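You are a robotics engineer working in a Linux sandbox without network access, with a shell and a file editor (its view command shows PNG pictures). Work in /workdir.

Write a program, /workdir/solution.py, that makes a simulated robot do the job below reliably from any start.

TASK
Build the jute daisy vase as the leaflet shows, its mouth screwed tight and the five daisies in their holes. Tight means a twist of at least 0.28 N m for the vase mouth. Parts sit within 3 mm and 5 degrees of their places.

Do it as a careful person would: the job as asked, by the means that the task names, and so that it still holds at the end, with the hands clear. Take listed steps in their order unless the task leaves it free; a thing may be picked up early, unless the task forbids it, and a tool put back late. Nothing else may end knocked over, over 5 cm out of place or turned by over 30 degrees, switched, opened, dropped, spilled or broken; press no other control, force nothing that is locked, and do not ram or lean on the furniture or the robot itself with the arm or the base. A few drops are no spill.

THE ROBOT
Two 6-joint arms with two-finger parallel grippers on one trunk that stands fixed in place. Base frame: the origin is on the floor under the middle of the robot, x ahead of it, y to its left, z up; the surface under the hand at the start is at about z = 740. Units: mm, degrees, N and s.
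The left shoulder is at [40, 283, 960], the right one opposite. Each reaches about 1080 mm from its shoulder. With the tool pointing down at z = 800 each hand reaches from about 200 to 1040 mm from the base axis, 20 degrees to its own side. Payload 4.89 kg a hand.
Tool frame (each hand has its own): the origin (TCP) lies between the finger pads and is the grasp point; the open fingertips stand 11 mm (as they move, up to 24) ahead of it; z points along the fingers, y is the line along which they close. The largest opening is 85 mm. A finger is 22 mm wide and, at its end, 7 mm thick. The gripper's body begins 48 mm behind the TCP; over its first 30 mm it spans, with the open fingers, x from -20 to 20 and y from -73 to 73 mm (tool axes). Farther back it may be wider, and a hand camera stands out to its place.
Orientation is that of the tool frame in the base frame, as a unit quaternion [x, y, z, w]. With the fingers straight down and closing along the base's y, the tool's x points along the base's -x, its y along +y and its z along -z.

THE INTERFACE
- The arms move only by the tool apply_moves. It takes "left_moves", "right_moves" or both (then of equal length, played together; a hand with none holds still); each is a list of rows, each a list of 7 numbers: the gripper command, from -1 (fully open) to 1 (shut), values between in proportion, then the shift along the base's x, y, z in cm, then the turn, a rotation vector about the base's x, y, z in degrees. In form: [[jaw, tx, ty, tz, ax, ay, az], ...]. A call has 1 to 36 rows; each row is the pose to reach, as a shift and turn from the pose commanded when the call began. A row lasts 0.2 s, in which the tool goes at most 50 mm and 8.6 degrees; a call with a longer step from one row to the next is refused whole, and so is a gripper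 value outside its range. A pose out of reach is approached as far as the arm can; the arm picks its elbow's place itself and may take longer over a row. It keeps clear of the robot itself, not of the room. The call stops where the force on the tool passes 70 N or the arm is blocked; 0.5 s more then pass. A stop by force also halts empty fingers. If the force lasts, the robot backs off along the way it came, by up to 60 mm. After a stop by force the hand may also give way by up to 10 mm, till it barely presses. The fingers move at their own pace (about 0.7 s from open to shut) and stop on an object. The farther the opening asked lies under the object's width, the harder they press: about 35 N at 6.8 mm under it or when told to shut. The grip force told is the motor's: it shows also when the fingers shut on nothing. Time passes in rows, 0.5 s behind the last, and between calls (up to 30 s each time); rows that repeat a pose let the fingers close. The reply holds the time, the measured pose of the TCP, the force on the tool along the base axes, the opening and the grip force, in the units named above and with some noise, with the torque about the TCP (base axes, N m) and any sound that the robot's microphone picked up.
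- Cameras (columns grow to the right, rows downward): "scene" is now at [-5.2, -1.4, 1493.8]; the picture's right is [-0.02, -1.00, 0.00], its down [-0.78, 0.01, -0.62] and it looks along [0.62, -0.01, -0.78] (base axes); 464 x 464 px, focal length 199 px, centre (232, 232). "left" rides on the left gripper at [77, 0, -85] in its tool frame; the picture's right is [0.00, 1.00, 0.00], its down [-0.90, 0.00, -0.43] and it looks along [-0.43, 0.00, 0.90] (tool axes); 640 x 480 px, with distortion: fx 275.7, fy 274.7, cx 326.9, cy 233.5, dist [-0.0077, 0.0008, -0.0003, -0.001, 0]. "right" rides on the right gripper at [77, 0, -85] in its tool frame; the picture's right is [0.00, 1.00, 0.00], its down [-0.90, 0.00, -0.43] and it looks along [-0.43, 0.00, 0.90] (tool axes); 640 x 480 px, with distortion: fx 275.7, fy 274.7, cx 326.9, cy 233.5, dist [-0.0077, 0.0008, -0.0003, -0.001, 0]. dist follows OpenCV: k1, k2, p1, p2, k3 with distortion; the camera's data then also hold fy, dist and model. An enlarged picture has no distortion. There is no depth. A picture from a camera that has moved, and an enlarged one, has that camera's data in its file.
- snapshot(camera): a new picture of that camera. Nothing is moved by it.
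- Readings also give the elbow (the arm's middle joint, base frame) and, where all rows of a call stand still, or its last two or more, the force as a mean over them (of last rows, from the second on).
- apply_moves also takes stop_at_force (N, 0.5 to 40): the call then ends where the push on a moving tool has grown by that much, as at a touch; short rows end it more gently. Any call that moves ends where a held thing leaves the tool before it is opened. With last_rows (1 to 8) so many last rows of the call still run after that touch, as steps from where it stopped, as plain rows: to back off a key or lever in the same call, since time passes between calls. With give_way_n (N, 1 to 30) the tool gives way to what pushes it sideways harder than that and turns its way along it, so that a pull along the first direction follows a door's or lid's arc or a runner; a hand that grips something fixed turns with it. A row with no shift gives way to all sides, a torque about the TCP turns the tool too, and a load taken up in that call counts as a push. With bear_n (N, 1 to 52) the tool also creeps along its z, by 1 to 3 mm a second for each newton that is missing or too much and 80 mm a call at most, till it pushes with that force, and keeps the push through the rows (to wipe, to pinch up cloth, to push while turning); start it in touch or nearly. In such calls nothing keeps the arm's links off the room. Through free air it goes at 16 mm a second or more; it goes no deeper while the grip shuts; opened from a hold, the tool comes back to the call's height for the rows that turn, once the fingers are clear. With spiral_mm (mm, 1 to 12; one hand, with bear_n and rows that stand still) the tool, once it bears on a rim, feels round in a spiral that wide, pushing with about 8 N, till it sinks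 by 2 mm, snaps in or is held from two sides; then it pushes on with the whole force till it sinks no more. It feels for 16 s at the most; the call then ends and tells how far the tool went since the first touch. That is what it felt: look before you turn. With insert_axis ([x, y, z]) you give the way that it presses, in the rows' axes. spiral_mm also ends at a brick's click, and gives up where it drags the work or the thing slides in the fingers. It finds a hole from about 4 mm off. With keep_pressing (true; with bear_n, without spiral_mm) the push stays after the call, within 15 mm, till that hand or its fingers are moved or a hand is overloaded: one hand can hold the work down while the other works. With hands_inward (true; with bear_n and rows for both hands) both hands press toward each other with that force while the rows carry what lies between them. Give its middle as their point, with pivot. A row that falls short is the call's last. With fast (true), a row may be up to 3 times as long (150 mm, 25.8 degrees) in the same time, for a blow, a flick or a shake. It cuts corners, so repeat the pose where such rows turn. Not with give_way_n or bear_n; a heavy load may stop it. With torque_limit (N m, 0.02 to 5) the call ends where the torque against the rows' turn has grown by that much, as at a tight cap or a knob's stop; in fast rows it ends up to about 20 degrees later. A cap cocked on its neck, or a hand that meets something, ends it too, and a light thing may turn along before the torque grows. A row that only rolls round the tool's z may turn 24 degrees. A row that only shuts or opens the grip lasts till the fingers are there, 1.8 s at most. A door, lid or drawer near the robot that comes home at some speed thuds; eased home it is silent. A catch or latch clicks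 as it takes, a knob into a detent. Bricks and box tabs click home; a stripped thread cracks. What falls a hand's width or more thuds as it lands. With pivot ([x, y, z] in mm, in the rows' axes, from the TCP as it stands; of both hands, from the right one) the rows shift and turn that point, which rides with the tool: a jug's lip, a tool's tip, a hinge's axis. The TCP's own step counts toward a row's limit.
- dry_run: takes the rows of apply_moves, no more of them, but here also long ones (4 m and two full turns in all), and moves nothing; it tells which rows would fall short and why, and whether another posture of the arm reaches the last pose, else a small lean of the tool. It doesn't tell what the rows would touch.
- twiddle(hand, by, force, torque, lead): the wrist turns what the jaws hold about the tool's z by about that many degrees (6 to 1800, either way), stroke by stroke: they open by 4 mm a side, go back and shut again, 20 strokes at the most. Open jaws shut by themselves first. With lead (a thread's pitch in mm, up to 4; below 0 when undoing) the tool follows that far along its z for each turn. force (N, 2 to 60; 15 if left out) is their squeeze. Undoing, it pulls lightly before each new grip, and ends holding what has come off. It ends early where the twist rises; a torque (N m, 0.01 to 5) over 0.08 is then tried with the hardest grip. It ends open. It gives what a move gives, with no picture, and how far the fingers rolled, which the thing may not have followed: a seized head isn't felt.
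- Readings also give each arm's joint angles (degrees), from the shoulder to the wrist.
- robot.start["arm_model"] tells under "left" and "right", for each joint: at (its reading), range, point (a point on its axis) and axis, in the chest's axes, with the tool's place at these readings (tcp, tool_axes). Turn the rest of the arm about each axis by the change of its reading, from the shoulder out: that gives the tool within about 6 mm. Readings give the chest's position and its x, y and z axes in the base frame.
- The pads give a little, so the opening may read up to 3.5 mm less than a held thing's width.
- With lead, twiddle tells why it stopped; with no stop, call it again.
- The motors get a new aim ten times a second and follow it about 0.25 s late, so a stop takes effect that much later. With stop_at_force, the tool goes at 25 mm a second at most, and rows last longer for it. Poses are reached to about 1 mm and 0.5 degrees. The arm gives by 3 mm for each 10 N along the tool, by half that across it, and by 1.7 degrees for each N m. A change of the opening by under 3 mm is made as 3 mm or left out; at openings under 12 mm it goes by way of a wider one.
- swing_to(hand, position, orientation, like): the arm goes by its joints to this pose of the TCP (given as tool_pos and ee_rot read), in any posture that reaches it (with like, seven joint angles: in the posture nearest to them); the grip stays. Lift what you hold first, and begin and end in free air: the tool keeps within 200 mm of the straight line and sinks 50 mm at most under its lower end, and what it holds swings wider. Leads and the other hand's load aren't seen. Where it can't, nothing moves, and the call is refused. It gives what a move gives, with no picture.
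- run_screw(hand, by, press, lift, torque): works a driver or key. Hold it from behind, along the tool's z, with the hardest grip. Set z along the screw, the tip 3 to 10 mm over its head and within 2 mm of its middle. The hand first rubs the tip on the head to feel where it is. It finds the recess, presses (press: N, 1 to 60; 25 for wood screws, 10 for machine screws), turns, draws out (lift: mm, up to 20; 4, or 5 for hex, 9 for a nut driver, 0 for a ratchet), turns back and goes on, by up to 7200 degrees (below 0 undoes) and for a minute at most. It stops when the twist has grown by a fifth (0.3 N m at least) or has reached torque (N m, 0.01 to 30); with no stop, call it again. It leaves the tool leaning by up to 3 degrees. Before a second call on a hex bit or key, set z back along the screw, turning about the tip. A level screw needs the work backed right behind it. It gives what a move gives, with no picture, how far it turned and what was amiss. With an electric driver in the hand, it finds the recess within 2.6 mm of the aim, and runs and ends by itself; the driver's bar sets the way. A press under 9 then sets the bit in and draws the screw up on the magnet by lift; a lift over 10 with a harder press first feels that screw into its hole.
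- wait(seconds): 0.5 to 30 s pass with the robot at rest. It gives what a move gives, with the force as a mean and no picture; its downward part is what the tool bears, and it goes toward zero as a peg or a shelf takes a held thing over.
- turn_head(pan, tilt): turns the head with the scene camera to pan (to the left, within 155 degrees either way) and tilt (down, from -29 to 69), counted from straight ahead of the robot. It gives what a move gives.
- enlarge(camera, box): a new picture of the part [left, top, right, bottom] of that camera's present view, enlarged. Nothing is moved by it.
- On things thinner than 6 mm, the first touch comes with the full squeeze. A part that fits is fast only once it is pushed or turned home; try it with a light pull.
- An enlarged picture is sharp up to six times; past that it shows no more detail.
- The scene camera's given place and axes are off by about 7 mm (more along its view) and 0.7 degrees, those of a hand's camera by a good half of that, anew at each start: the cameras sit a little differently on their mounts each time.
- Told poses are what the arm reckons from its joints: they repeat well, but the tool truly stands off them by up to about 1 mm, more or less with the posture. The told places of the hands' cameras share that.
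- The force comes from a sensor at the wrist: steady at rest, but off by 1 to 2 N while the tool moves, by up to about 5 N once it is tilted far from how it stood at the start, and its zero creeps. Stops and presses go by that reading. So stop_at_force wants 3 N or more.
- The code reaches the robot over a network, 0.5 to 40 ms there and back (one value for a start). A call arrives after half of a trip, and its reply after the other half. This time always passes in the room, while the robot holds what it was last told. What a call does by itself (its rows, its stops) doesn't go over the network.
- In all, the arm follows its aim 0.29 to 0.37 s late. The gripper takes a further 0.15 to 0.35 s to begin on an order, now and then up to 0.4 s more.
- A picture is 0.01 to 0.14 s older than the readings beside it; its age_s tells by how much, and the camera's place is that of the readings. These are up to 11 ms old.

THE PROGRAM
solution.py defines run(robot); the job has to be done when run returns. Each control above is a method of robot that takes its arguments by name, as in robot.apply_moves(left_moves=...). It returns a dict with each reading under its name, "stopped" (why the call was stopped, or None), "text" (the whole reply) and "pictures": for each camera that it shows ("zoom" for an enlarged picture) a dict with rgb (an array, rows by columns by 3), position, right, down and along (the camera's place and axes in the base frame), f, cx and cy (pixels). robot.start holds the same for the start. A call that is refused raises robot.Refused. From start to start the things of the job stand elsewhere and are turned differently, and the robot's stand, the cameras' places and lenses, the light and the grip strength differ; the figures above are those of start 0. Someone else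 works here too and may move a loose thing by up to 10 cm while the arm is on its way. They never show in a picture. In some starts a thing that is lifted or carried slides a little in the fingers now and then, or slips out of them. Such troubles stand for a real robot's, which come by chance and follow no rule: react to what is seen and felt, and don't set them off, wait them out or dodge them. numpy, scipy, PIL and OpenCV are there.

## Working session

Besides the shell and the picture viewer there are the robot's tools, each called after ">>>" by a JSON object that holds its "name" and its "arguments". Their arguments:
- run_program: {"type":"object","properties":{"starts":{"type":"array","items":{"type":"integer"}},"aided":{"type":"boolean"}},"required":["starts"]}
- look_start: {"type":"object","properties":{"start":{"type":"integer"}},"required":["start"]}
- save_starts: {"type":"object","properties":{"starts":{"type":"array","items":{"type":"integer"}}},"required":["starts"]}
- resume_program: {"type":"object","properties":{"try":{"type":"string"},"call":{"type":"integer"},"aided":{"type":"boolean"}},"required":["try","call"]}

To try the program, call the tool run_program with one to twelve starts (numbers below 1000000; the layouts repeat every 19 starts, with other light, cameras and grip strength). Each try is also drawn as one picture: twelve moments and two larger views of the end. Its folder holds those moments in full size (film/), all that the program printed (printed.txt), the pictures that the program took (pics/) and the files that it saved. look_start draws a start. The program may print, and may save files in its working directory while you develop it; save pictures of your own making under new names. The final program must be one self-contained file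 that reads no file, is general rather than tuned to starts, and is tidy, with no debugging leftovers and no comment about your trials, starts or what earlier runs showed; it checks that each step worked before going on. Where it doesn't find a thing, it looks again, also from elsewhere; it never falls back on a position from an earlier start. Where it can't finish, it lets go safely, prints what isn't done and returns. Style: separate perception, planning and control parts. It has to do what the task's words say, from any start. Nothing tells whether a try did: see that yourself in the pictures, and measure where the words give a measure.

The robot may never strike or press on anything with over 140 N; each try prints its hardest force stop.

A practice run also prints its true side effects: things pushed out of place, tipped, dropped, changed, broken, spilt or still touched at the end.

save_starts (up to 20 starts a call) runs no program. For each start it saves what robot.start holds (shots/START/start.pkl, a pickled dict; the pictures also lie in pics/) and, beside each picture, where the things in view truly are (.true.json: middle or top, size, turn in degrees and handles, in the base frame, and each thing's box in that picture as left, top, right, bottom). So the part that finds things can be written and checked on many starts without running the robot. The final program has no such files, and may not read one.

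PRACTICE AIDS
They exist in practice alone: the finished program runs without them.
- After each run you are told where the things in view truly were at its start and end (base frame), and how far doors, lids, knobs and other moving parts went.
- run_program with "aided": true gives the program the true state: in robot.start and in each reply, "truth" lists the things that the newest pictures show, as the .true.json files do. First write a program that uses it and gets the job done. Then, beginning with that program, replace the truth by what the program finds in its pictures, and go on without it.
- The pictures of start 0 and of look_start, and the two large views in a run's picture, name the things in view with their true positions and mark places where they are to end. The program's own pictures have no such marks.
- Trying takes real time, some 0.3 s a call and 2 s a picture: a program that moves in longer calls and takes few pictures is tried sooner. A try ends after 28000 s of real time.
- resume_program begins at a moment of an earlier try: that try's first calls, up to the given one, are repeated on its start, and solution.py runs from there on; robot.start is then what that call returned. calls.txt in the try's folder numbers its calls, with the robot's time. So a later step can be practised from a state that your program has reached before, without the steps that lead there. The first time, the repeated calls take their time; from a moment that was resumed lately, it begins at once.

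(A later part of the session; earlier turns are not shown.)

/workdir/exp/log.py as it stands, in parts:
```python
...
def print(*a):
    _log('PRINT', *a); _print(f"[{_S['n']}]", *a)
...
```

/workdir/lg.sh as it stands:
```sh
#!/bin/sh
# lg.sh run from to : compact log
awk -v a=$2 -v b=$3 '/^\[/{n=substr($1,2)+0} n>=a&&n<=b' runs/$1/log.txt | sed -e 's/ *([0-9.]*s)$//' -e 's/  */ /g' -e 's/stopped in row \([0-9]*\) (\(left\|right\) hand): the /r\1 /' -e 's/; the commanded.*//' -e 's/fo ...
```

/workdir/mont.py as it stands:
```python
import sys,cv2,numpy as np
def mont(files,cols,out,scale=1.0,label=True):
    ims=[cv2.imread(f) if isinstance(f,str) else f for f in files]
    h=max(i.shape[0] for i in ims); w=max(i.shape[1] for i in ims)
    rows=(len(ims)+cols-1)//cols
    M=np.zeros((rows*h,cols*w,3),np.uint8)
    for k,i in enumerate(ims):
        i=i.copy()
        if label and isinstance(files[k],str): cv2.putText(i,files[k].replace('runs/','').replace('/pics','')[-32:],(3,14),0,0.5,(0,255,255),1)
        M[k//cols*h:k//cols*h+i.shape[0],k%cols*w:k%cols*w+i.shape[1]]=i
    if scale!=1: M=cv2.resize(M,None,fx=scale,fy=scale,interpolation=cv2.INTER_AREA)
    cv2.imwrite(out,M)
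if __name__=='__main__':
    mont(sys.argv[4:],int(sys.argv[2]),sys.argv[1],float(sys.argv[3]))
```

```bash
cd /workdir && cat exp/log.py exp/x1.py exp/x2.py exp/x3.py d.py; ls runs
```

```text
# ---- dev logging ----
import pickle as _pk, time as _t, os as _os, traceback as _tb
np.set_printoptions(precision=2, suppress=True, linewidth=200)
_S = {'n': 0, 'clock': 0, 'truth': None, 'k': 0, 'job': None}
_print = print
def _log(*a):
    with open('log.txt', 'a') as f: _print(f"[{_S['n']} {_S['clock']:.0f}]", *a, file=f)
def print(*a):
    _log('PRINT', *a); _print(f"[{_S['n']}]", *a)
class _Robot:
    def __init__(s, r): s._r = r; s.start = r.start; s.Refused = r.Refused
    def __getattr__(s, name):
        f = getattr(s._r, name)
        def call(**kw):
            _S['n'] += 1
            r = f(**kw); _S['clock'] = r.get('clock', _S['clock'])
            if r.get('truth'): _S['truth'] = r['truth']
            if r.get('stopped'): _log('   stop:', r['stopped'][:150])
            for l in r['text'].split('\n'):
                if 'heard' in l or 'rolled' in l or 'short' in l[:60] or 'went since' in l: _log('   >>', l[:200])
            return r
        return call
def _near(kind, pos):
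    w = {'stem': 'five', 'vase': 'vase m', 'post': 'vase f'}.get(kind.name.split()[0], kind.name.split()[0])
    T = [t for t in _S['truth'] or [] if t['name'].startswith(w)]
    if not T: return ''
    t = min(T, key=lambda t: norm(np.array(t['centre']) - pos))
    return f"err {pos - t['centre']} true tilt {t['tilt']} yaw {t['yaw']}"
def _p(p): return f"{p.kind.name} at {p.pose.pos} tilt {angle_between(p.pose.axis, Z):.1f} score {p.score:.2f} " + _near(p.kind, p.pose((p.kind.top + p.kind.bottom) / 2 * Z))
def _pack(o):
    if isinstance(o, View): return ('V', o.rgb.astype(np.uint8), np.packbits(o.valid > 0.5), o.f, o.centre, _pack(o.told), _pack(o.pose), o.camera.name, _pack(o.camera.correction), o.camera.blue)
    if isinstance(o, Pose): return ('P', o.pos, o.rot)
    if isinstance(o, Part): return ('T', o.kind.name, _pack(o.pose), o.score)
    if isinstance(o, Kind): return ('K', o.name)
    if isinstance(o, World): return ('W', *(_pack(x) for x in (o.board, o.post, o.leaflet, o.loose, o.built)))
    if isinstance(o, (list, tuple)): return [_pack(x) for x in o]
    return o
def _wrap(name, show, save=True):
    f = globals()[name]
    def g(*a, **k):
        packed = _pack(a) if save else None
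        t = _t.process_time(); r = f(*a, **k); _log(' ', name, show(r, *a), f'({_t.process_time() - t:.1f}s)')
        if save:
            _S['k'] += 1
            _pk.dump((packed, _pack(r), _S['truth']), open(f"d{_S['n']:03d}_{name}{_S['k']}.pkl", 'wb'))
        return r
    globals()[name] = g
_wrap('refit', lambda r, v, p: _p(r) + f' moved {norm(r.pose.pos - p.pose.pos):.1f}')
_wrap('fit_base', lambda r, v, b, s: f'{v.camera.name} {b.kind.name} shift {r.pose.pos - b.pose.pos} score {r.score:.2f}')
_wrap('fit_held', lambda r, v, h, t: _p(r) + f' slid {t.local(r.pose.pos) - h.pose.pos} turned {rotation_vector(t.rot.T @ r.pose.rot @ h.pose.rot.T)}')
_wrap('fit_built', lambda r, v, k, s: _p(r) + f' off {r.pose.pos - s.pos}')
_wrap('find_parts', lambda r, *a: ''.join('\n      ' + _p(p) for p in r))
_wrap('plan_move', lambda r, w, st, p, *a: 'None' if r is None else f'{p.kind.name} side {r.grasp.side} builds {r.builds} slant {r.grasp.slant} lean {angle_between(r.grasp.tool.axis, -Z):.0f} w {r.grasp.width} cost {r.grasp.cost:.1f}', False)
def _wrapm(cls, name, show):
    f = getattr(cls, name)
    def g(s, *a, **k):
        r = f(s, *a, **k); _log(' ', name, show(s, r, *a)); return r
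    setattr(cls, name, g)
_wrapm(Arm, 'feel', lambda s, r, g, f: f'{r} left {s.pose.pos - g.pos} F {s.force}')
_wrapm(Arm, 'grip', lambda s, r, w, u: f'{r} gap {s.gap} of {w} squeeze {s.squeeze}')
_wrapm(Arm, 'wind_up', lambda s, r, t: f'{r:.2f}')
_KINDS = {k.name: k for k in (*ROUND_KINDS, *DAISY_KINDS, POST)}
def _unpack(o):
    if isinstance(o, list): return [_unpack(x) for x in o]
    if isinstance(o, tuple) and o and isinstance(o[0], str):
        if o[0] == 'P': return Pose(o[1], o[2])
        if o[0] == 'T': return Part(_KINDS[o[1]], _unpack(o[2]), o[3])
        if o[0] == 'K': return _KINDS[o[1]]
        if o[0] == 'W': return World(*(_unpack(x) for x in o[1:]))
        if o[0] == 'V':
            v = View.__new__(View); v.rgb = o[1].astype(np.float32); h, w = v.rgb.shape[:2]
            v.valid = np.unpackbits(o[2])[:h * w].reshape(h, w).astype(np.float32); v.f, v.centre = o[3], o[4]
            v.told, v.pose = _unpack(o[5]), _unpack(o[6]); v.camera = Camera(o[7], _unpack(o[8]), o[9]); return v
    return o
_RESUME = None
_stock = Job.take_stock
def _take_stock(s):
    if _RESUME is None: return _stock(s)
    import base64
    w, s.side, cams = _pk.loads(base64.b64decode(_RESUME[1])); s.world = _unpack(w)
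    for c in (s.head.camera, *(a.camera for a in s.arms.values())): c.correction, c.blue = _unpack(cams[c.name][0]), cams[c.name][1]
    for a in s.arms.values(): a.asked_gap = a.gap
Job.take_stock = _take_stock
def _state(job):
    _pk.dump((_pack(job.world), job.side, {c.name: (_pack(c.correction), c.blue) for c in (job.head.camera, *(a.camera for a in job.arms.values()))}), open(f"s{_S['n']:03d}.pkl", 'wb'))
_adv = Job.advance
def _advance(s, step):
    _log('STEP', step.kind.name); _state(s); return _adv(s, step)
Job.advance = _advance
_run = run
def run(robot):
    r = _Robot(robot)
    if _RESUME: _S['n'] = _RESUME[0]; r.start = r.wait(seconds=0.5)
    try: _run(r)
    except Exception: print(_tb.format_exc()[-900:])

def _grip(s, width):
    for under in (2, 5, 8, 14, 4):
        s.set_gap(width - under); s.play([s.pose] * 3); _log('asked', s.asked_gap, 'gap', s.gap, 'squeeze', s.squeeze)
        s.look(s.pose(Cylinder(0, 30, 35).surface()))
    s.held_gap = s.gap
    return True
Arm.grip = _grip
def _lower(s, arm, kind, tool):
    tool = tool.shifted(lowest_stand(s.world, arm.side, tool, arm.gap + 9) * Z)
    for k in range(8):
        arm.feel(Pose(at_height(arm.pose.pos, max(tool.pos[2], arm.pose.pos[2] - (4 if k < 4 else 20))), tool.rot), 6.0)
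        _log('   z', arm.pose.pos, 'ring', (arm.pose @ arm.held.pose).pos, 'gap', arm.gap, arm.squeeze)
    return True
Job.lower = _lower
STEPS = STEPS[:2]

def run(robot):
    r = _Robot(robot); r.start = r.wait(seconds=0.5)
    arm = Arm(r, LEFT); arm.asked_gap = arm.gap - 10
    def yaw():
        t = r.snapshot(camera=arm.name)['truth']
        return [(x['centre'], x['yaw'], x['tilt']) for x in t if x['name'].startswith(('vase m', 'vase f'))]
    _log(yaw()); arm.release(10); _log(yaw())
    arm.move(Pose(arm.pose.pos, arm.pose.rot @ turn(Z, -arm.roll - 150)))
    for k in range(4):
        arm.grip(59.6, 10)
        arm.send([arm.screwed(20 * j) for j in range(1, 14)] + [arm.screwed(260)], torque_limit=0.3)
        _log('stroke', arm.roll, arm.pose.pos, arm.torque, arm.force, yaw())
        arm.release(10)
        arm.move(Pose(arm.pose.pos, arm.pose.rot @ turn(Z, -arm.roll - 150)))
    arm.grip(59.6, 10); r0 = arm.roll; undone = 0
    for k in range(70):
        t = abs(arm.torque[2])
        arm.send([arm.screwed(4 if t < 0.1 else 3)] * 3)
        _log(round(arm.roll - r0, 1), arm.torque, arm.force[2], yaw() if k % 6 == 5 else '')
        if abs(arm.torque[2]) > 0.8:
            for j in range(9):
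                arm.send([arm.screwed(-1)] * 3); _log('   undo', round(arm.roll - r0, 1), arm.torque)
            break
    _log(yaw())

STEPS = STEPS[5:6]
def _tighten(s, arm):
    r = arm.robot
    def yaw():
        t = r.snapshot(camera=arm.name)['truth']
        return [(x['centre'], x['yaw']) for x in t if x['name'].startswith(('vase m', 'vase f'))]
    _log(yaw())
    arm.move(Pose(arm.pose.pos, arm.pose.rot @ turn(Z, -arm.roll - 150)))
    for k in range(4):
        arm.grip(59.6, 10)
        arm.send([arm.screwed(20 * j) for j in range(1, 14)] + [arm.screwed(260)], torque_limit=0.3)
        _log('stroke', arm.roll, arm.pose.pos, arm.torque, arm.force, yaw())
        arm.release(10)
        arm.move(Pose(arm.pose.pos, arm.pose.rot @ turn(Z, -arm.roll - 150)))
    arm.grip(59.6, 10); r0 = arm.roll; undone = 0
    for k in range(70):
        t = abs(arm.torque[2])
        arm.send([arm.screwed(4 if t < 0.1 else 2)] * 3)
        _log(round(arm.roll - r0, 1), arm.torque, arm.force[2], yaw() if k % 6 == 5 else '')
        if abs(arm.torque[2]) > (0.35, 0.7, 9)[undone]:
            undone += 1
            for j in range(7):
                arm.send([arm.screwed(-1)] * 3); _log('   undo', round(arm.roll - r0, 1), arm.torque)
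        if undone == 2 and k > 0 and t > 1.0 and abs(arm.torque[2]) < t - 0.1: break
    _log(yaw())
    raise Unfinished('test over')
Job.tighten = _tighten
# dev helpers: load the dev build without running
import pickle,sys,glob,os,subprocess
src=''.join(open(f).read() for f in sorted(glob.glob('/workdir/src/*.py')))
exec(compile(src,'all','exec'))
_l=open('/workdir/exp/log.py').read()
exec(_l[_l.index('_KINDS ='):_l.index('_RESUME = None')])
np.set_printoptions(precision=2, suppress=True, linewidth=200)
def load(f):
    a,r,t=pickle.load(open(f,'rb')); return _unpack(a),_unpack(r),t
def draw(view,parts,cols=((255,0,255),(0,255,255),(0,0,255),(0,255,0))):
    im=np.ascontiguousarray((view.rgb*(0.55+0.45*view.valid[...,None]))[...,::-1].astype(np.uint8))
    for p,c in zip(parts,list(cols)*9):
        e=outline_of(p.kind,p.pose.local(view.pose.pos))
        for q in view.project(p.pose(e[:,:3])): cv2.circle(im,tuple(int(v*16) for v in np.clip(q,-9e3,9e3)),16,c,-1,cv2.LINE_AA,4)
    return im
from mont import mont
002_start1
003_start0
004_start0
005_start0
006_start0
007_start2
008_start0
009_start0
010_start0
010_start2
010_start3
010_start5
011_start0
011_start1
011_start12
011_start14
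011_start15
011_start2
011_start3
011_start4
011_start5
011_start6
011_start7
011_start8
012_start1
012_start14
013_start1
013_start14
014_start1
015_start0
015_start1
015_start14
016_start14
017_start1
018_start1
019_start1
020_start1
```

```bash
cd /workdir && cat src/34_fixtures.py src/36_parts.py
```

```text
# ======================================================================================
# Perception: the board, the vase's foot and the leaflet
# ======================================================================================

def blueness(view, low, high):
    smooth = cv2.GaussianBlur(view.rgb, (0, 0), 0.8) + 4
    return np.clip(np.log(smooth[..., 2] / smooth[..., 0]), low, high) / (high - low) - low / (high - low)


def best_match(views, images, around, reach, yaws, patches, step):
    """The level pose near a point where weighted patches (box, weight) gather most of the images."""
    best, best_score = None, -np.inf
    span = np.max([np.abs([box.low, box.high]) for box, _ in patches], (0, 1))[:2]
    cells = plane_grid(np.zeros(3), np.ceil(span / step) * step, step)
    inside = [box.distance(cells) <= 0 for box, _ in patches]
    kernel = sum(mask * weight / mask.sum() for mask, (_, weight) in zip(inside, patches)).astype(np.float32)
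    for yaw in yaws:
        points = Pose(around, turn(Z, yaw))(plane_grid(np.zeros(3), span + reach + step, step))
        scores = cv2.matchTemplate(seen_mean(views, images, points).astype(np.float32), kernel, cv2.TM_CCORR)
        row, col = np.unravel_index(np.argmax(scores), scores.shape)
        if scores[row, col] > best_score:
            best_score = scores[row, col]
            best = Pose(points[row + kernel.shape[0] // 2, col + kernel.shape[1] // 2], turn(Z, yaw))
    return best, best_score


def board_outline(eye):
    """The edges of the board's top that stand clear against the table."""
    corners = np.array([[x, y, 0] for x, y in ((-1, -1), (1, -1), (1, 1), (-1, 1))]) * BOARD.high
    return np.vstack([line_edge(a, b, unit(a + b), np.array([0.5, 0, -0.5]), int(norm(b - a) / 11))
                      for a, b in zip(corners, np.roll(corners, 1, 0)) if (eye - a) @ (a + b) < 0])


def find_board(views, around, reach, yaws):
    grown = Box(np.subtract(BOARD.low, 25), np.add(BOARD.high, 25))
    pose, score = best_match(views, [blueness(view, -0.15, 0.25) for view in views], at_height(around, BOARD_Z),
                             reach, yaws, [(BOARD, 4.0), (grown, -4.0)], 4.0)
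    return pose if score > 0.3 else None


def fit_board(views, start):
    return fit_pose(views, board_outline, start, [6, 6, 0, 0, 0, 2], (10, 6, 4, 2, 1.5))[0]


def measure_blue(camera, views, board):
    points = board(plane_grid(np.zeros(3), (100, 320), 5.0))
    colours = np.vstack([view.sample(view.rgb, points)[view.sees(points)] for view in views])
    camera.blue = np.median(np.log(colours + 4), 0)


def find_leaflet(views, board):
    """The leaflet's lower edge, where its white face begins behind the wood of the table."""
    half = LEAFLET.high[1]
    patches = [(Box((2, -half, -1), (12, half, 1)), 1.0), (Box((-14, -half, -1), (-2, half, 1)), -1.0),
               (Box((2, half + 5, -1), (12, half + 35, 1)), -0.15), (Box((2, -half - 35, -1), (12, -half - 5, 1)), -0.15)]
    levels = [view.camera.blue[2] - view.camera.blue[0] for view in views]
    images = [blueness(view, level - 0.75, level - 0.5) for view, level in zip(views, levels)]
    pose, score = best_match(views, images, at_height(board([230, 0, 0]), TABLE_Z), (105, 260),
                             np.arange(-24, 25, 1.0), patches, 3.0)
    if score < 0.3:
        return None
    lower_edge = line_edge([0, -half + 10, 0], [0, half - 10, 0], X, np.array([0, 0, 1.0]), 40)
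    return fit_pose(views, lambda eye: lower_edge, pose, [3, 0, 0, 0, 0, 1], (5, 3, 2))[0]


# ======================================================================================
# Perception: finding the loose parts
# ======================================================================================

COARSE_TO_FINE = (7, 5, 3.5, 2.5, 1.5, 1)


def tint_miss(views, part):
    """How unlike its kind's colour the top of a round part looks, in standard deviations."""
    kind = part.kind
    radius = {"ring": (kind.radius + 12.3) / 2, "mouth": 27.6, "block": 11}[kind.shape]
    points = part.pose([radius * heading(a) + kind.top * Z for a in range(0, 360, 20)])
    tints = [np.median(view.camera.tint(view.sample(view.rgb, points[seen])), 0)
             for view in views for seen in [view.sees(points)] if seen.mean() > 0.5]
    spread = [0.06 + 0.1 * abs(kind.tint[0] - 0.2), 0.07, 0.25]
    return float(np.median(norm((np.array(tints) - kind.tint) / spread))) if tints else 9.0


def peaks(scores, apart, least):
    rows, cols = np.nonzero((scores == ndimage.maximum_filter(scores, apart)) & (scores > least))
    return sorted(zip(rows, cols), key=lambda at: -scores[at])


def round_spots(views, world, centre, reach):
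    """Places that edges run round on all sides, the clearest first."""
    step = 1.25
    grid = plane_grid(at_height(centre, BOARD_Z + 16), np.add(reach, 35), step)
    total, count = np.zeros(grid.shape[:2], complex), np.zeros(grid.shape[:2])
    for view in views:
        flat = cv2.GaussianBlur(np.log(view.sample(view.rgb, grid) + 20), (0, 0), 1.0)
        twice = np.sum((np.gradient(flat, axis=0) + 1j * np.gradient(flat, axis=1)) ** 2, 2)
        seen = cv2.erode(view.sees(grid).astype(np.uint8), np.ones((7, 7)))
        total, count = total + seen * twice / (np.abs(twice) + 0.04 ** 2), count + seen
    total /= np.maximum(count, 1)
    cells = plane_grid(np.zeros(3), (30, 30), step)
    bearing, away = np.arctan2(cells[..., 1], cells[..., 0]), norm(cells)
    sectors = []
    for k in range(6):
        mask = (away > 12) & (away < 31) & (np.floor(bearing / np.pi * 3) % 6 == k)
        sectors.append(sum(cv2.filter2D(layer, -1, mask * wave(2 * bearing) / mask.sum())
                           for layer, wave in ((total.real.copy(), np.cos), (total.imag.copy(), np.sin))))
    scores = np.sort(sectors, 0)[:4].mean(0) * (np.min(world.fixture_distances(grid), 0) > 5)
    return [grid[at] for at in peaks(scores, 25, 0.06)[:22]]


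def resting_poses(world, kind, spot):
    """The ways in which a round part may stand at a spot: level, or leaning off the board's edge."""
    local = world.board.local(spot)
    beyond = np.abs(local[:2]) - BOARD.high[:2]
    side = np.argmax(beyond)
    outward = world.board.rot[:, side] * np.sign(local[side])
    if beyond[side] < 8:
        yield Pose(at_height(spot, BOARD_Z - kind.bottom))
    if beyond[side] > 12:
        yield Pose(at_height(spot, TABLE_Z - kind.bottom))
    if -6 < beyond[side] < 32:
        for lean in (11, 23):
            yield Pose(at_height(spot, TABLE_Z + 5.5 - kind.bottom), turn(np.cross(Z, outward), lean))


def spun_onto_holes(views, pose):
    """The block's pose, turned about its axis so that the outer holes lie on the dark spots."""
    options = [pose @ Pose(rot=turn(Z, spin)) for spin in range(0, 90, 3)]
    holes = np.array([option([[*at, BLOCK.top] for at in HOLES.values()]) for option in options])
    shades = [cv2.GaussianBlur(view.rgb.mean(2), (0, 0), 1.2 / max(view.pixel_size(pose.pos), 0.1)) for view in views]
    return options[np.argmin(seen_mean(views, shades, holes).sum(1))]


def fit_round(views, kind, start):
    if kind is BLOCK:
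        rough = fit_part(views, replace(BLOCK, bores=()), start, [5, 5, 2, 4, 4, 0], COARSE_TO_FINE[:4])
        return fit_part(views, kind, spun_onto_holes(views, rough.pose), [2, 2, 2, 3, 3, 5], COARSE_TO_FINE[3:])
    return fit_part(views, kind, start, [5, 5, 2, 4, 4, 0], COARSE_TO_FINE)


def showing(views, point, most=4):
    """The views that show a point best."""
    return sorted((view for view in views if view.sees(point[None])[0]), key=lambda v: norm(v.pose.pos - point))[:most]


def round_candidates(views, world, kinds, centre, reach):
    for spot in round_spots(views, world, centre, reach):
        near = showing(views, spot)
        for kind in kinds if len(near) > 1 else ():
            for start in resting_poses(world, kind, spot):
                if tint_miss(near, Part(kind, start)) < 4.5:
                    part = fit_round(near, kind, start)
                    part.score -= 0.1 * max(tint_miss(near, part) - 1.2, 0)
                    yield part


@lru_cache(maxsize=48)
def likeness(view, wanted=None):
    """For each pixel, how much it has the wanted tint, or without one, the green of a stem."""
    tint = view.camera.tint(cv2.GaussianBlur(view.rgb, (0, 0), 0.8)).astype(np.float32)
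    if wanted is None:
        return np.clip(np.minimum(0.30 - tint[..., 0], -0.15 - tint[..., 1]) / 0.2, 0, 1)
    spread = [0.06 + 0.22 * abs(wanted[0] - 0.2), 0.09, 0.8]
    return np.exp(-np.sum(((tint - wanted) / spread) ** 2, -1) / 2).astype(np.float32)


def stem_lines(views, world, centre, reach):
    """The ends of the straight runs of points that are green in the views."""
    images = [likeness(view) for view in views]
    grid = plane_grid(at_height(centre, 0), reach, 2.0).reshape(-1, 3)
    points = np.vstack([(grid + z * Z)[seen_mean(views, images, grid + z * Z, 2) > 0.48]
                        for z in np.arange(TABLE_Z + 1, BOARD_Z + 100, 2.0)])
    points = points[world.distance(points) > -1]
    weights = seen_mean(views, images, points, 2) ** 4 if len(points) else None
    rng = np.random.default_rng(0)
    for _ in range(12):
        if len(points) < 10:
            return
        firsts = points[rng.choice(len(points), 200, p=weights / weights.sum())]
        apart = norm(firsts[:, None] - points)
        seconds = points[np.argmax(((apart > 12) & (apart < 50)) * weights * rng.random(apart.shape), 1)]
        runs = []
        for first, way in zip(firsts, unit(seconds - firsts + 1e-6)):
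            on_line = np.nonzero(norm(np.cross(points - first, way)) < 2.8)[0]
            on_line = on_line[np.argsort(points[on_line] @ way)]
            runs += np.split(on_line, np.nonzero(np.diff(points[on_line] @ way) > 7)[0] + 1)
        run = points[max(runs, key=lambda indices: weights[indices].sum())]
        middle = run.mean(0)
        way = np.linalg.svd(run - middle, full_matrices=False)[2][0]
        low, high = np.percentile((run - middle) @ way, [1, 99])
        if high - low > 12:
            yield middle + low * way, middle + high * way
        along = np.clip((points - middle) @ way, low - 6, high + 6)
        rest = norm(points - middle - along[:, None] * way) > 8
        points, weights = points[rest], weights[rest]


def daisy_match(views, kind, heads, ups):
    """How well the colours in the views suit a daisy at each of the given heads and directions."""
    across = unit(np.cross(ups, [0.3, 0.5, 0.8]))
    around = np.array([heading(a) for a in range(0, 360, 30)])
    rim = (kind.radius - 1.8) * (around[:, :1] * across[:, None] + around[:, 1:2] * np.cross(ups, across)[:, None])
    petals = heads[:, None] + rim + np.resize([3, -3], (12, 1)) * ups[:, None]
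    depths = np.append(np.linspace(-9, kind.bottom + 2.5, 12), kind.bottom - np.array([2.5, 5]))
    stems = heads[:, None] + depths[:, None] * ups[:, None]
    green, weight = 0, 0
    for view in views:
        sight = unit(view.pose.pos - stems)
        behind = np.sum((heads[:, None] - stems) * sight, -1) > 0
        hidden = behind & (norm(np.cross(heads[:, None] - stems, sight)) < kind.radius)
        shown = view.sees(stems) & ~hidden
        green, weight = green + shown * view.sample(likeness(view), stems), weight + shown
    stem = (green[:, :12].sum(1) + 1.5) / (weight[:, :12].sum(1) + 3)
    overrun = green[:, 12:].sum(1) / np.maximum(weight[:, 12:].sum(1), 2)
    head = seen_mean(views, [likeness(view, kind.tint) for view in views], petals, 2).mean(1)
    return np.sqrt(head * np.maximum(stem - 0.2 * overrun, 0))


def settle_daisy(views, kind, start, spread=4.0):
    """The pose near the start whose colours suit a daisy best."""
    rng = np.random.default_rng(0)
    ends = np.array([start.pos, start(kind.bottom * Z)])
    for size in spread * np.array([1, 0.8, 0.6, 0.4, 0.25]):
        slide = rng.normal(0, size, (200, 1, 1)) * start.axis
        tries = ends + rng.normal(0, size, (200, 2, 3)) * 0.7 + slide
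        scores = daisy_match(views, kind, tries[:, 0], unit(tries[:, 0] - tries[:, 1]))
        ends = tries[np.argsort(scores)[-10:]].mean(0)
    return Part(kind, Pose(ends[0], frame(ends[0] - ends[1])), scores.max())


def fit_daisy(views, kind, start, sunk=0.0, spread=4.0):
    """The daisy near the start; so much of its stem may be sunk in a hole."""
    head, stem = kind.bodies
    shown = replace(kind, bodies=(head, replace(stem, low=stem.low + sunk)))
    rough = settle_daisy(views, shown, start, spread)
    if rough.score < 0.3:
        return Part(kind, rough.pose, 0.0)
    fine = fit_part(views, shown, rough.pose, [2, 2, 2, 3, 3, 0], COARSE_TO_FINE[2:])
    match = daisy_match(views, shown, fine.pose.pos[None], fine.pose.axis[None])[0]
    return Part(kind, fine.pose, np.sqrt(fine.score * match))


def daisy_candidates(views, world, kinds, centre, reach):
    starts = [(kind, Pose(world.board([*hole, RACK.high[2] - RACK_HOLE_DEPTH - kind.bottom])), RACK_HOLE_DEPTH)
              for hole in RACK_HOLES for kind in kinds]
    for ends in stem_lines(views, world, centre, reach):
        for (tip, neck), kind in product((ends, ends[::-1]), kinds):
            up = unit(neck - tip)
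            heads = [tip - up * (kind.bottom + 1), neck + 6 * up]
            if norm(heads[0] - tip) > norm(heads[1] - tip) - 15:
                starts += [(kind, Pose(head, frame(up)), 0) for head in heads[:1 + (norm(heads[0] - heads[1]) > 6)]]
    for kind, start, sunk in starts:
        near = showing(views, start.pos, 5)
        if len(near) > 1 and daisy_match(near, kind, start.pos[None], start.axis[None])[0] > 0.1:
            yield fit_daisy(near, kind, start, sunk, 1.5 if sunk else 4.0)


def choose(candidates, wanted, least=0.35):
    """The best of the candidates that don't overlap, no more of a kind than wanted."""
    wanted, chosen = list(wanted), []
    for part in sorted(candidates, key=lambda p: -p.score):
        core = part.pose([0 * Z, 0.6 * part.kind.bottom * Z])
        if part.score > least and part.kind in wanted and all(other.distance(core).min() > 1.5 for other in chosen):
            wanted.remove(part.kind)
            chosen.append(part)
    return chosen


def without(views, hulls):
    """Copies of the views in which the given things are blanked out."""
    copies = [view.seen_from(view.pose) for view in views]
    for view, hull in product(copies, hulls):
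        view.hide(hull)
    return copies


def find_parts(views, world, wanted, centre, reach):
    """Those of the wanted kinds that the views show within reach of the centre."""
    rounds = [kind for kind in ROUND_KINDS if kind in wanted]
    daisies = [kind for kind in DAISY_KINDS if kind in wanted]
    world = replace(world, loose=[part for part in world.loose if part.kind not in wanted])
    post = world.post.pose(Cylinder(-POST_HEIGHT + 20, 0, 15).surface())
    views = without(views, [post, *(hull for part in world.built for hull in part.hulls())])
    found = choose(round_candidates(views, world, rounds, centre, reach), wanted) if rounds else []
    if daisies:
        world.loose += found
        green = [part.hulls(2)[0] for part in world.loose if part.kind is RINGS[0]]
        found += choose(daisy_candidates(without(views, green), world, daisies, centre, reach), wanted)
    return found
```

```bash
cd /workdir && ls runs/011_start0/pics | head -30; ./lg.sh 019_start1 0 400 170 | tail -75
```

```text
000_left.json
000_left.png
000_right.json
000_right.png
000_scene.json
000_scene.png
003_zoom.json
003_zoom.png
004_zoom.json
004_zoom.png
007_zoom.json
007_zoom.png
009_zoom.json
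009_zoom.png
012_zoom.json
012_zoom.png
014_zoom.json
014_zoom.png
018_zoom.json
018_zoom.png
021_zoom.json
021_zoom.png
023_zoom.json
023_zoom.png
026_zoom.json
026_zoom.png
[25 36] STEP vase mouth
[25 36] plan_move vase mouth side -1 builds True slant 0 lean 0 w 59.6 cost 0.2
[29 46] refit vase mouth at [674.68 -59.53 764.17] tilt 0.6 score 0.81 err [-0.32 0.47 0.17] tt 0 yaw -90.0 moved 0.7
[29 46] plan_move vase mouth side -1 builds True slant 0 lean 1 w 59.6 cost 0.2
[32 52] feel False left [0.65 -0.39 -0.31] F [-0.2 -0.3 0.6]
[34 55] grip True gap 59.5 of 59.6 squeeze 29.8
[37 59] fit_base right post shift [-0.45 -0.48 0.] score 0.58
[37 59] fit_held vase mouth at [756.96 94.7 903.71] tilt 0.4 score 0.93 err [-0.04 0.7 -0.29] tt 1 yaw -80.0 slid [-0.41 0.12 0.74] turned [0.03 -0.4 0.]
[39 62] feel False left [0.03 -0.07 -0.38] F [-0.2 -0.2 0.5]
[40 63] feel False left [0.1 -0.2 2.12] F [-0.3 -0.4 3.1]
[42 64] [([725.0, 55.0, 884.0], -80.0), ([725.0, 55.0, 812.0], -90.0)]
[45 71] grip True gap 59.2 of 59.6 squeeze 30.8
[47 75] stroke 109.80345681534911 [725.8 56.1 900.9] [0.05 -0.04 0.02] [-0.4 -0.2 0.8] [([726.0, 55.0, 882.0], 20.0), ([725.0, 55.0, 812.0], -91.0)]
[51 86] grip True gap 60.2 of 59.6 squeeze 30.5
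[53 90] stroke 109.9491380097019 [725.9 56.1 898.8] [0.07 -0.16 0.01] [1.6 -1. 0.5] [([726.0, 55.0, 880.0], 120.0), ([725.0, 56.0, 812.0], -91.0)]
[57 101] grip True gap 58.9 of 59.6 squeeze 29.9
[59 104] stroke 110.24567710784999 [725.7 56.5 897.] [0.02 -0.28 -0.01] [0.1 -0.5 3.3] [([726.0, 56.0, 878.0], -140.0), ([725.0, 56.0, 812.0], -91.0)]
[63 116] grip True gap 60.2 of 59.6 squeeze 31.0
[65 120] stroke 110.34947887815503 [726.1 56.1 895.] [0.12 -0.23 0.01] [2.6 2.7 1.8] [([726.0, 55.0, 876.0], -40.0), ([725.0, 55.0, 812.0], -91.0)]
[69 131] grip True gap 59.2 of 59.6 squeeze 30.5
[70 132] 4.2 [0.1 -0.06 0.01] 0.1 
[71 134] 8.0 [-0.07 0.09 0.01] -0.4 
[72 135] 12.0 [0.14 0.17 0.01] -0.4 
[73 136] 15.8 [0.12 0.04 0.06] 0.9 
[74 137] 19.8 [0. -0.03 0.13] 0.6 
[76 139] 21.6 [-0.03 0.03 0.15] 0.9 [([725.0, 56.0, 875.0], -62.0), ([725.0, 55.0, 812.0], -91.0)]
[77 140] 23.5 [-0.02 -0.01 0.17] 0.5 
[78 141] 25.6 [0.11 0.08 0.2] 0.8 
[79 142] 27.8 [0.07 0.06 0.24] 0.6 
[80 144] 29.5 [0.11 0.02 0.26] 0.9 
[81 145] 31.5 [0.03 0.07 0.3] 0.5 
[83 146] 33.4 [0.02 0.04 0.33] 1.0 [([725.0, 56.0, 875.0], -74.0), ([725.0, 56.0, 812.0], -91.0)]
[84 148] 35.5 [-0.05 -0.07 0.37] 0.5 
[85 149] undo 35.0 [0.02 -0.05 -0.05]
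[86 150] undo 34.0 [0.13 -0.12 -0.07]
[87 151] undo 33.3 [0.12 -0.07 -0.22]
[88 153] undo 32.4 [0.03 -0.04 -0.28]
[89 154] undo 31.7 [0.02 -0.02 -0.36]
[90 155] undo 30.8 [0.06 -0.03 -0.31]
[91 156] undo 29.9 [0.08 0. -0.32]
[92 158] 30.7 [0.17 -0.03 0.02] 1.2 
[93 159] 34.4 [-0.03 -0.04 0.36] 0.2 
[94 160] 36.2 [-0.05 0. 0.36] 0.3 
[95 162] 38.4 [0.11 -0.09 0.36] 0.9 
[97 163] 40.3 [0.12 0.1 0.37] 0.3 [([725.0, 56.0, 875.0], -80.0), ([725.0, 56.0, 812.0], -91.0)]
[98 164] 41.2 [0.06 0.01 0.93] 1.0 
[99 165] undo 41.2 [0.04 -0.01 0.55]
[100 167] undo 41.1 [0.05 -0.02 0.03]
[101 168] undo 40.3 [0.11 -0.13 -0.08]
[102 169] undo 39.5 [0.04 -0.02 -0.17]
[103 170] undo 38.5 [0.06 -0.04 -0.31]
[104 172] undo 37.5 [0.1 -0.01 -0.39]
[105 173] undo 36.7 [0.12 -0.01 -0.38]
[106 174] 38.0 [0.12 0.12 0.04] -0.2 
[107 175] 41.2 [0.07 -0.11 0.46] 0.2 
[108 177] 41.9 [0. -0.03 1.13] 0.3 
[109 178] 44.0 [0.09 0.14 1.13] 1.0 
[111 179] 45.2 [0.14 0.05 1.68] 1.2 [([725.0, 56.0, 875.0], -81.0), ([725.0, 56.0, 812.0], -91.0)]
[112 180] 47.6 [0.27 0.16 1.39] 0.1 
[113 180] [([725.0, 56.0, 875.0], -81.0), ([725.0, 55.0, 812.0], -91.0)]
[113 180] PRINT Not done: test over.
```

```bash
cd /workdir && ./lg.sh 020_start1 0 400 170 | tail -100
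```

```text
[2 313] [([724.0, 56.0, 884.0], -77.0, 0), ([724.0, 56.0, 812.0], -90.0, 0)]
[4 315] [([724.0, 56.0, 884.0], -77.0, 0), ([724.0, 56.0, 812.0], -90.0, 0)]
[7 322] grip True gap 59.5 of 59.6 squeeze 32.5
[9 326] stroke 109.81830364550905 [725.2 55.7 902.8] [-0.08 -0.26 0.] [-0.1 -1.3 2.8] [([725.0, 56.0, 882.0], 23.0, 0), ([725.0, 56.0, 812.0], -90.0, 0)]
[13 337] grip True gap 59.5 of 59.6 squeeze 32.3
[15 341] stroke 110.13872787283576 [724.5 55.8 900.4] [-0.03 0. 0.04] [0.7 -0.1 1.6] [([724.0, 56.0, 880.0], 123.0, 0), ([724.0, 56.0, 812.0], -90.0, 0)]
[19 352] grip True gap 59.2 of 59.6 squeeze 30.6
[21 356] stroke 110.14145925839888 [725. 55.6 898.3] [-0.09 -0.26 -0.02] [-0.1 -0.8 2.8] [([725.0, 56.0, 878.0], -137.0, 0), ([725.0, 56.0, 812.0], -90.0, 0)]
[25 368] grip True gap 60.2 of 59.6 squeeze 34.1
[27 371] stroke 110.12972787217795 [725.1 55.4 896.1] [0. -0.33 0.05] [-0.4 -0.8 2.5] [([725.0, 56.0, 875.0], -37.0, 0), ([725.0, 56.0, 812.0], -91.0, 0)]
[31 383] grip True gap 58.9 of 59.6 squeeze 29.8
[32 384] 4.1 [-0.01 -0.01 0.03] 0.0 
[33 385] 7.9 [0.01 0.02 0.03] 0.3 
[34 386] 11.9 [-0.05 -0.02 0.03] 0.4 
[35 388] 16.0 [0. 0. 0.03] 0.5 
[36 389] 19.6 [0.05 -0.03 0.03] 0.6 
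[38 390] 23.7 [0.22 -0.03 0.03] 1.1 [([725.0, 56.0, 875.0], -61.0, 0), ([725.0, 56.0, 812.0], -91.0, 0)]
[39 392] 27.9 [0.24 -0.01 0.03] 0.9 
[40 393] 32.0 [0.33 -0.03 0.05] 0.6 
[41 394] 35.9 [0.27 -0.08 0.05] 0.8 
[42 395] 39.6 [0.29 -0.02 0.06] 0.5 
[43 397] 44.1 [0.15 0.01 0.06] 0.0 
[45 398] 48.0 [0.28 -0.02 0.05] 0.4 [([725.0, 56.0, 875.0], -85.0, 0), ([725.0, 56.0, 812.0], -91.0, 0)]
[46 399] 51.8 [0.21 -0.02 0.08] 0.4 
[47 400] 55.7 [0.24 -0.1 0.15] 0.4 
[48 402] 58.8 [0.21 0.03 0.09] 0.3 
[49 403] 62.8 [0.3 0.03 0.1] 0.7 
[50 404] 65.7 [0.29 0. 0.12] 1.0 
[52 406] 68.6 [0.19 0. 0.14] 0.7 [([725.0, 56.0, 875.0], -106.0, 0), ([725.0, 56.0, 812.0], -91.0, 0)]
[53 407] 72.0 [0.33 0.05 0.09] 0.5 
[54 408] 75.8 [0.41 0.01 0.11] 0.4 
[55 409] 78.6 [0.16 -0.03 0.19] 1.2 
[56 410] 81.8 [0.25 0.04 0.16] 0.6 
[57 412] 84.8 [0.37 -0.04 0.24] 0.4 
[59 413] 87.2 [0.41 0.08 0.27] 0.4 [([725.0, 56.0, 875.0], -125.0, 0), ([725.0, 56.0, 812.0], -91.0, 0)]
[60 414] 90.6 [0.4 -0.09 0.2] 0.4 
[61 416] 93.6 [0.35 -0.02 0.16] 0.4 
[62 417] 96.7 [0.16 -0.13 0.26] 0.4 
[63 418] 100.0 [0.36 0.11 0.01] 2.4 
[64 419] 103.7 [0.22 -0.07 0.25] 1.7 
[66 421] 106.2 [0.38 -0.05 0.28] 0.3 [([724.0, 56.0, 875.0], -143.0, 1), ([725.0, 56.0, 812.0], -91.0, 1)]
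[67 423] 109.9 [0.19 0.02 0.02] 0.3 
[68 424] 112.9 [0.38 -0.04 0.72] 0.1 
[69 425] 116.7 [0.34 -0.08 0.1] 0.3 
[70 427] 117.4 [0.3 -0.03 1.44] 0.1 
[71 428] undo 117.3 [0.24 -0.08 0.92]
[72 429] undo 117.3 [0.23 -0.02 0.61]
[73 430] undo 117.1 [0.32 -0.03 0.08]
[74 432] undo 116.2 [0.1 0.01 0.]
[75 433] undo 115.3 [0.11 -0.08 -0.04]
[76 434] undo 114.5 [0.2 0.04 -0.06]
[77 436] undo 113.1 [0.21 0. -0.06]
[78 437] undo 112.2 [0.19 -0.02 -0.06]
[79 438] undo 111.2 [0. 0.01 -0.03]
[80 438] [([724.0, 56.0, 875.0], -147.0, 1), ([724.0, 56.0, 813.0], -89.0, 1)]
```

```bash
cd /workdir && python3 -c "
from PIL import Image
im=Image.open('runs/011_start0/pics/004_zoom.png'); print(im.size)
im=im.resize((im.size[0]*2,im.size[1]*2),Image.LANCZOS); im.save('m1.png')"; ls runs/00[2-7]*/pics | head -60; cat shots/0/pics/000_scene.true.json | head -c 5000
```

```text
(464, 464)
runs/002_start1/pics:
000_left.json
000_left.png
000_right.json
000_right.png
000_scene.json
000_scene.png

runs/003_start0/pics:
000_left.json
000_left.png
000_right.json
000_right.png
000_scene.json
000_scene.png
002_zoom.json
002_zoom.png
003_zoom.json
003_zoom.png
004_zoom.json
004_zoom.png
006_left.json
006_left.png
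009_left.json
009_left.png

runs/004_start0/pics:
000_left.json
000_left.png
000_right.json
000_right.png
000_scene.json
000_scene.png
002_zoom.json
002_zoom.png
003_zoom.json
003_zoom.png
004_zoom.json
004_zoom.png
005_zoom.json
005_zoom.png
006_zoom.json
006_zoom.png
008_zoom.json
008_zoom.png
009_zoom.json
009_zoom.png
010_zoom.json
010_zoom.png
011_zoom.json
011_zoom.png
013_zoom.json
013_zoom.png
015_left.json
015_left.png
016_zoom.json
016_zoom.png

runs/005_start0/pics:
000_left.json
{"time_s": 0.0, "things": [{"name": "green wound ring", "centre": [570.0, 66.0, 758.0], "size": [47.0, 47.0, 19.0], "yaw": -9.0, "tilt": 0, "foot_top_z": [749.0, 768.0], "box": [210, 230, 220, 239]}, {"name": "cream wound ring", "centre": [702.0, 185.0, 758.0], "size": [55.0, 55.0, 19.0], "yaw": 89.0, "tilt": 0, "foot_top_z": [749.0, 768.0], "box": [187, 210, 198, 220]}, {"name": "red wound ring", "centre": [595.0, 287.0, 758.0], "size": [59.0, 59.0, 19.0], "yaw": -134.0, "tilt": 0, "foot_top_z": [749.0, 768.0], "box": [162, 226, 176, 237]}, {"name": "beige wound ring", "centre": [769.0, 263.0, 758.0], "size": [52.0, 52.0, 19.0], "yaw": -133.0, "tilt": 0, "foot_top_z": [749.0, 768.0], "box": [174, 202, 184, 210]}, {"name": "purple wound ring", "centre": [750.0, 343.0, 758.0], "size": [43.0, 43.0, 19.0], "yaw": -89.0, "tilt": 0, "foot_top_z": [749.0, 768.0], "box": [159, 205, 168, 213]}, {"name": "five-hole stem block", "centre": [570.0, -192.0, 762.0], "size": [50.0, 50.0, 26.0], "yaw": -164.0, "tilt": 0, "foot_top_z": [749.0, 775.0], "box": [264, 227, 276, 239]}, {"name": "short twine daisy", "centre": [743.0, -329.0, 749.0], "size": [29.0, 29.0, 57.0], "yaw": 133.0, "tilt": 75, "foot_top_z": [725.0, 773.0]}, {"name": "short twine daisy", "centre": [771.0, 28.0, 764.0], "size": [29.0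, 29.0, 57.0], "yaw": -154.0, "tilt": 90, "foot_top_z": [745.0, 782.0]}, {"name": "middling twine daisy", "centre": [764.0, -63.0, 788.0], "size": [29.0, 29.0, 79.0], "yaw": -104.0, "tilt": 180, "foot_top_z": [749.0, 828.0]}, {"name": "middling twine daisy", "centre": [697.0, -205.0, 758.0], "size": [29.0, 29.0, 79.0], "yaw": 3.0, "tilt": 80, "foot_top_z": [734.0, 781.0]}, {"name": "tall twine daisy", "centre": [729.0, -146.0, 803.0], "size": [42.0, 42.0, 103.0], "yaw": -90.0, "tilt": 2, "foot_top_z": [750.0, 855.0], "box": [254, 193, 263, 208]}, {"name": "vase mouth", "centre": [579.0, -42.0, 764.0], "size": [60.0, 60.0, 30.0], "yaw": 10.0, "tilt": 0, "foot_top_z": [749.0, 779.0], "box": [232, 225, 245, 237]}, {"name": "vase foot", "centre": [675.0, 55.0, 812.0], "size": [84.0, 84.0, 126.0], "yaw": -90.0, "tilt": 0, "foot_top_z": [749.0, 875.0], "box": [209, 199, 227, 226]}, {"name": "project board", "centre": [675.0, 55.0, 756.0], "size": [660.0, 220.0, 33.0], "yaw": -90.0, "tilt": 0, "foot_top_z": [740.0, 773.0], "box": [148, 203, 287, 239]}, {"name": "light switch rocker", "centre": [1085.0, -470.0, 1193.0], "handles": [[1085.0, -470.0, 1173.0]], "moves": "turns", "axis": [0.0, -1.0, 0.0], "pivot": [1086.0, -470.0, 1193.0], "now": 7.0, "shut_open": [-7.0, 7.0], "box": [320, 79, 335, 94]}]}
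```

View /workdir/m1.png

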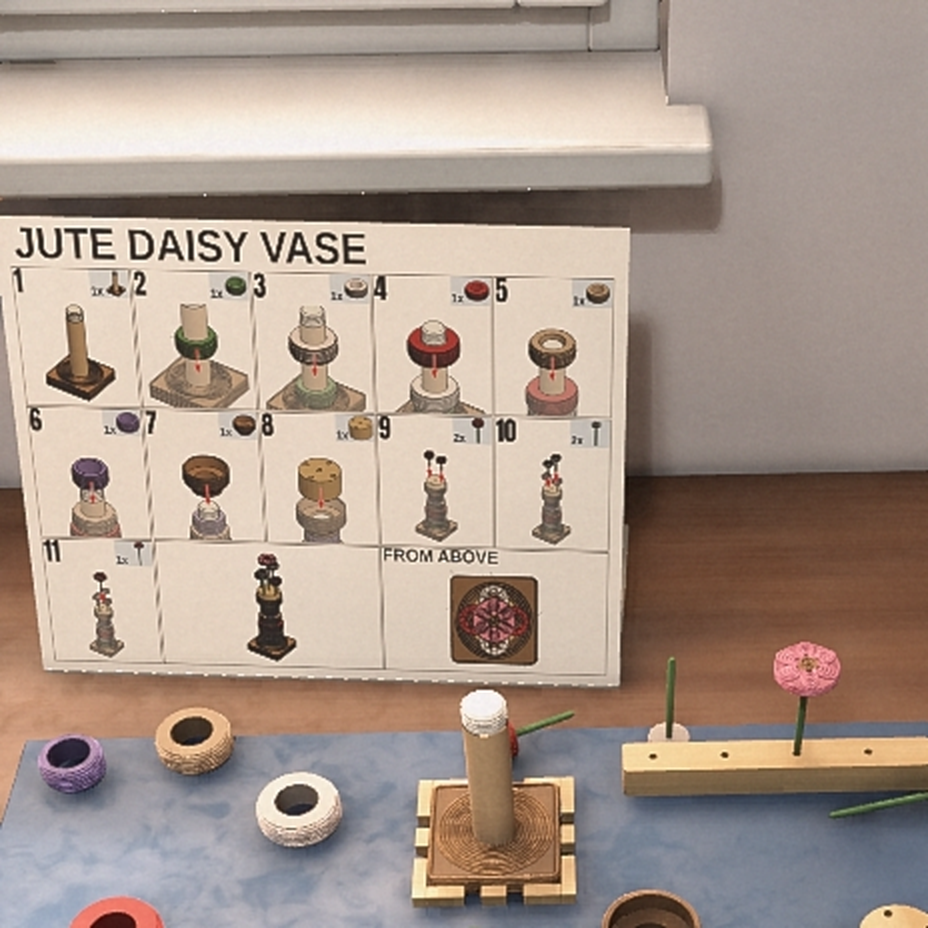

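```bash
cd /workdir && ./lg.sh 015_start1 140 190 200; echo; cat runs/009_start0/printed.txt | tail -40 | cut -c1-260; ls runs/015_start1/s*.pkl; cat runs/015_start1/calls.txt | sed -n 150,175p | cut -c1-200
```

```text
[147 273] find_parts 
 stem block at [666.87 -186.94 761.47] tilt 0.4 score 0.86 err [-0.13 1.06 -0.53] tt 0 yaw -23.0
 vase mouth at [659.32 -109.22 763.5] tilt 0.5 score 0.71 err [-0.68 0.78 -0.5] tt 0 yaw -88.0
 middling white daisy at [792.38 -295.55 753.96] tilt 80.1 score 0.88 err [0.04 -0. -1.08] tt 80 yaw 178.0
 tall pink daisy at [908.34 -95.86 760.42] tilt 84.6 score 0.79 err [0.73 1.04 -1.03] tt 84 yaw -132.0
 middling white daisy at [855.21 233.45 753.5] tilt 88.5 score 0.77 err [-0.6 0.51 -0.4] tt 87 yaw 161.0
 short red daisy at [745.46 -66.82 762.04] tilt 91.9 score 0.74 err [-0.06 0.32 -1.19] tt 90 yaw 175.0
 short red daisy at [627.24 6.58 762.4] tilt 92.3 score 0.68 err [-0.26 1. -0.64] tt 90 yaw -21.0
[147 273] plan_move vase mouth side 1 builds True slant 0 lean 1 w 59.6 cost 0.3
[152 295] refit vase mouth at [659.52 -109. 763.56] tilt 0.3 score 0.84 err [-0.48 1. -0.44] tt 0 yaw -88.0 moved 0.3
[152 295] plan_move vase mouth side 1 builds True slant 0 lean 0 w 59.6 cost 0.3
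[155 302] feel False left [-0.21 -0.14 0.4] F [0.4 0.2 0.5]
[157 304] grip True gap 59.2 of 59.6 squeeze 30.2
[160 308] fit_base left post shift [0.24 0.19 0.] score 0.56
[160 308] fit_held vase mouth at [762.89 24.52 904.46] tilt 0.4 score 0.93 err [-0.11 0.52 -0.54] tt 0 yaw -77.0 slid [-0.18 0.9 0.59] turned [-0.17 -0.43 -0.]
[162 311] feel False left [0. 0.34 0.37] F [-0.5 0. 0.1]
[163 312] stop: r3 force
[163 312] feel True left [-0.1 -0.9 1.57] F [-0.4 0.1 0.5]
[166 382] >> fingers rolled: 1050.0
[169 389] grip True gap 59.5 of 59.6 squeeze 30.6
[185 406] twist_borne 0.12
[187 422] stop: the twist at the wrist rose to the torque asked for
[187 422] >> fingers rolled: 44.0
[190 427] grip True gap 60.2 of 59.6 squeeze 32.2

tw t 161.1 pos [675.1  54.9 895.4] F [ 0.4 -0.1 -0.3] T [0.   0.07 0.01] gap 73.2 grip 0.0 fingers rolled: 1070.0 | strokes: 7
   truth vase mouth [675.0, 55.0, 875.0] 21.0 0
   truth vase foot [675.0, 55.0, 812.0] -91.0 0
grip block t 178.9 pos [ 569.8 -192.   786.2] F [-0.4  0.6 -0.3] T [-0.08 -0.04  0.03] gap 50.4 grip 33.6 
grip block t 180.6 pos [ 569.8 -192.   786.2] F [-0.5  0.6 -0.6] T [-0.1  -0.07  0.03] gap 50.4 grip 34.1 
  stopped: stopped in row 6 (right hand): the force on the tool changed by as much as was asked; the commanded pose now lies on the row's line, as far along as the tool got
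down t 187.8 pos [675.3  54.9 927. ] F [0.  0.3 0.3] T [-0.1  -0.02  0.01] gap 50.4 grip 34.3 stopped in row 6 (right hand): the force on the tool changed by as much as was asked; the commanded pose now lies on the row's line, as far along as the tool got
   truth five-hole stem block [676.0, 54.0, 903.0] -180.0 1
  stopped: stopped in row 4 (right hand): it sank and bears again, or is held from two sides; the commanded pose is now the measured one
spiral t 194.6 pos [674.   54.7 913.1] F [ 0.  -0.2  1.7] T [-0.01 -0.1   0.02] gap 50.4 grip 34.5 the right tool went since the first touch: [-1.4, -0.2, -13.8] | stopped in row 4 (right hand): it sank and bears again, or is held from two sides; the commanded
   truth five-hole stem block [674.0, 54.0, 889.0] -180.0 0
   truth five-hole stem block [675.0, 54.0, 889.0] -180.0 0
   truth vase mouth [675.0, 55.0, 875.0] 20.0 0
   truth vase foot [675.0, 55.0, 812.0] -91.0 0
   truth vase leaflet [942.0, 172.0, 873.0] -94.0 0
runs/015_start1/s022.pkl
runs/015_start1/s040.pkl
runs/015_start1/s065.pkl
runs/015_start1/s087.pkl
runs/015_start1/s104.pkl
runs/015_start1/s122.pkl
runs/015_start1/s130.pkl
runs/015_start1/s194.pkl
runs/015_start1/s213.pkl
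runs/015_start1/s231.pkl
runs/015_start1/s267.pkl
150 293.5 s enlarge
151 295.0 s apply_moves
152 295.1 s enlarge
153 298.3 s apply_moves
154 299.3 s apply_moves
155 301.6 s apply_moves
156 303.1 s apply_moves
157 304.1 s apply_moves
158 305.8 s apply_moves
159 307.7 s apply_moves
160 307.8 s enlarge
161 309.5 s apply_moves
162 310.6 s apply_moves
163 312.1 s apply_moves
164 313.6 s apply_moves
165 315.0 s apply_moves
166 381.8 s twiddle
167 386.5 s apply_moves
168 388.1 s apply_moves
169 389.2 s apply_moves
170 390.3 s apply_moves
171 391.3 s apply_moves
172 392.4 s apply_moves
173 393.4 s apply_moves
174 394.5 s apply_moves
175 395.6 s apply_moves
```

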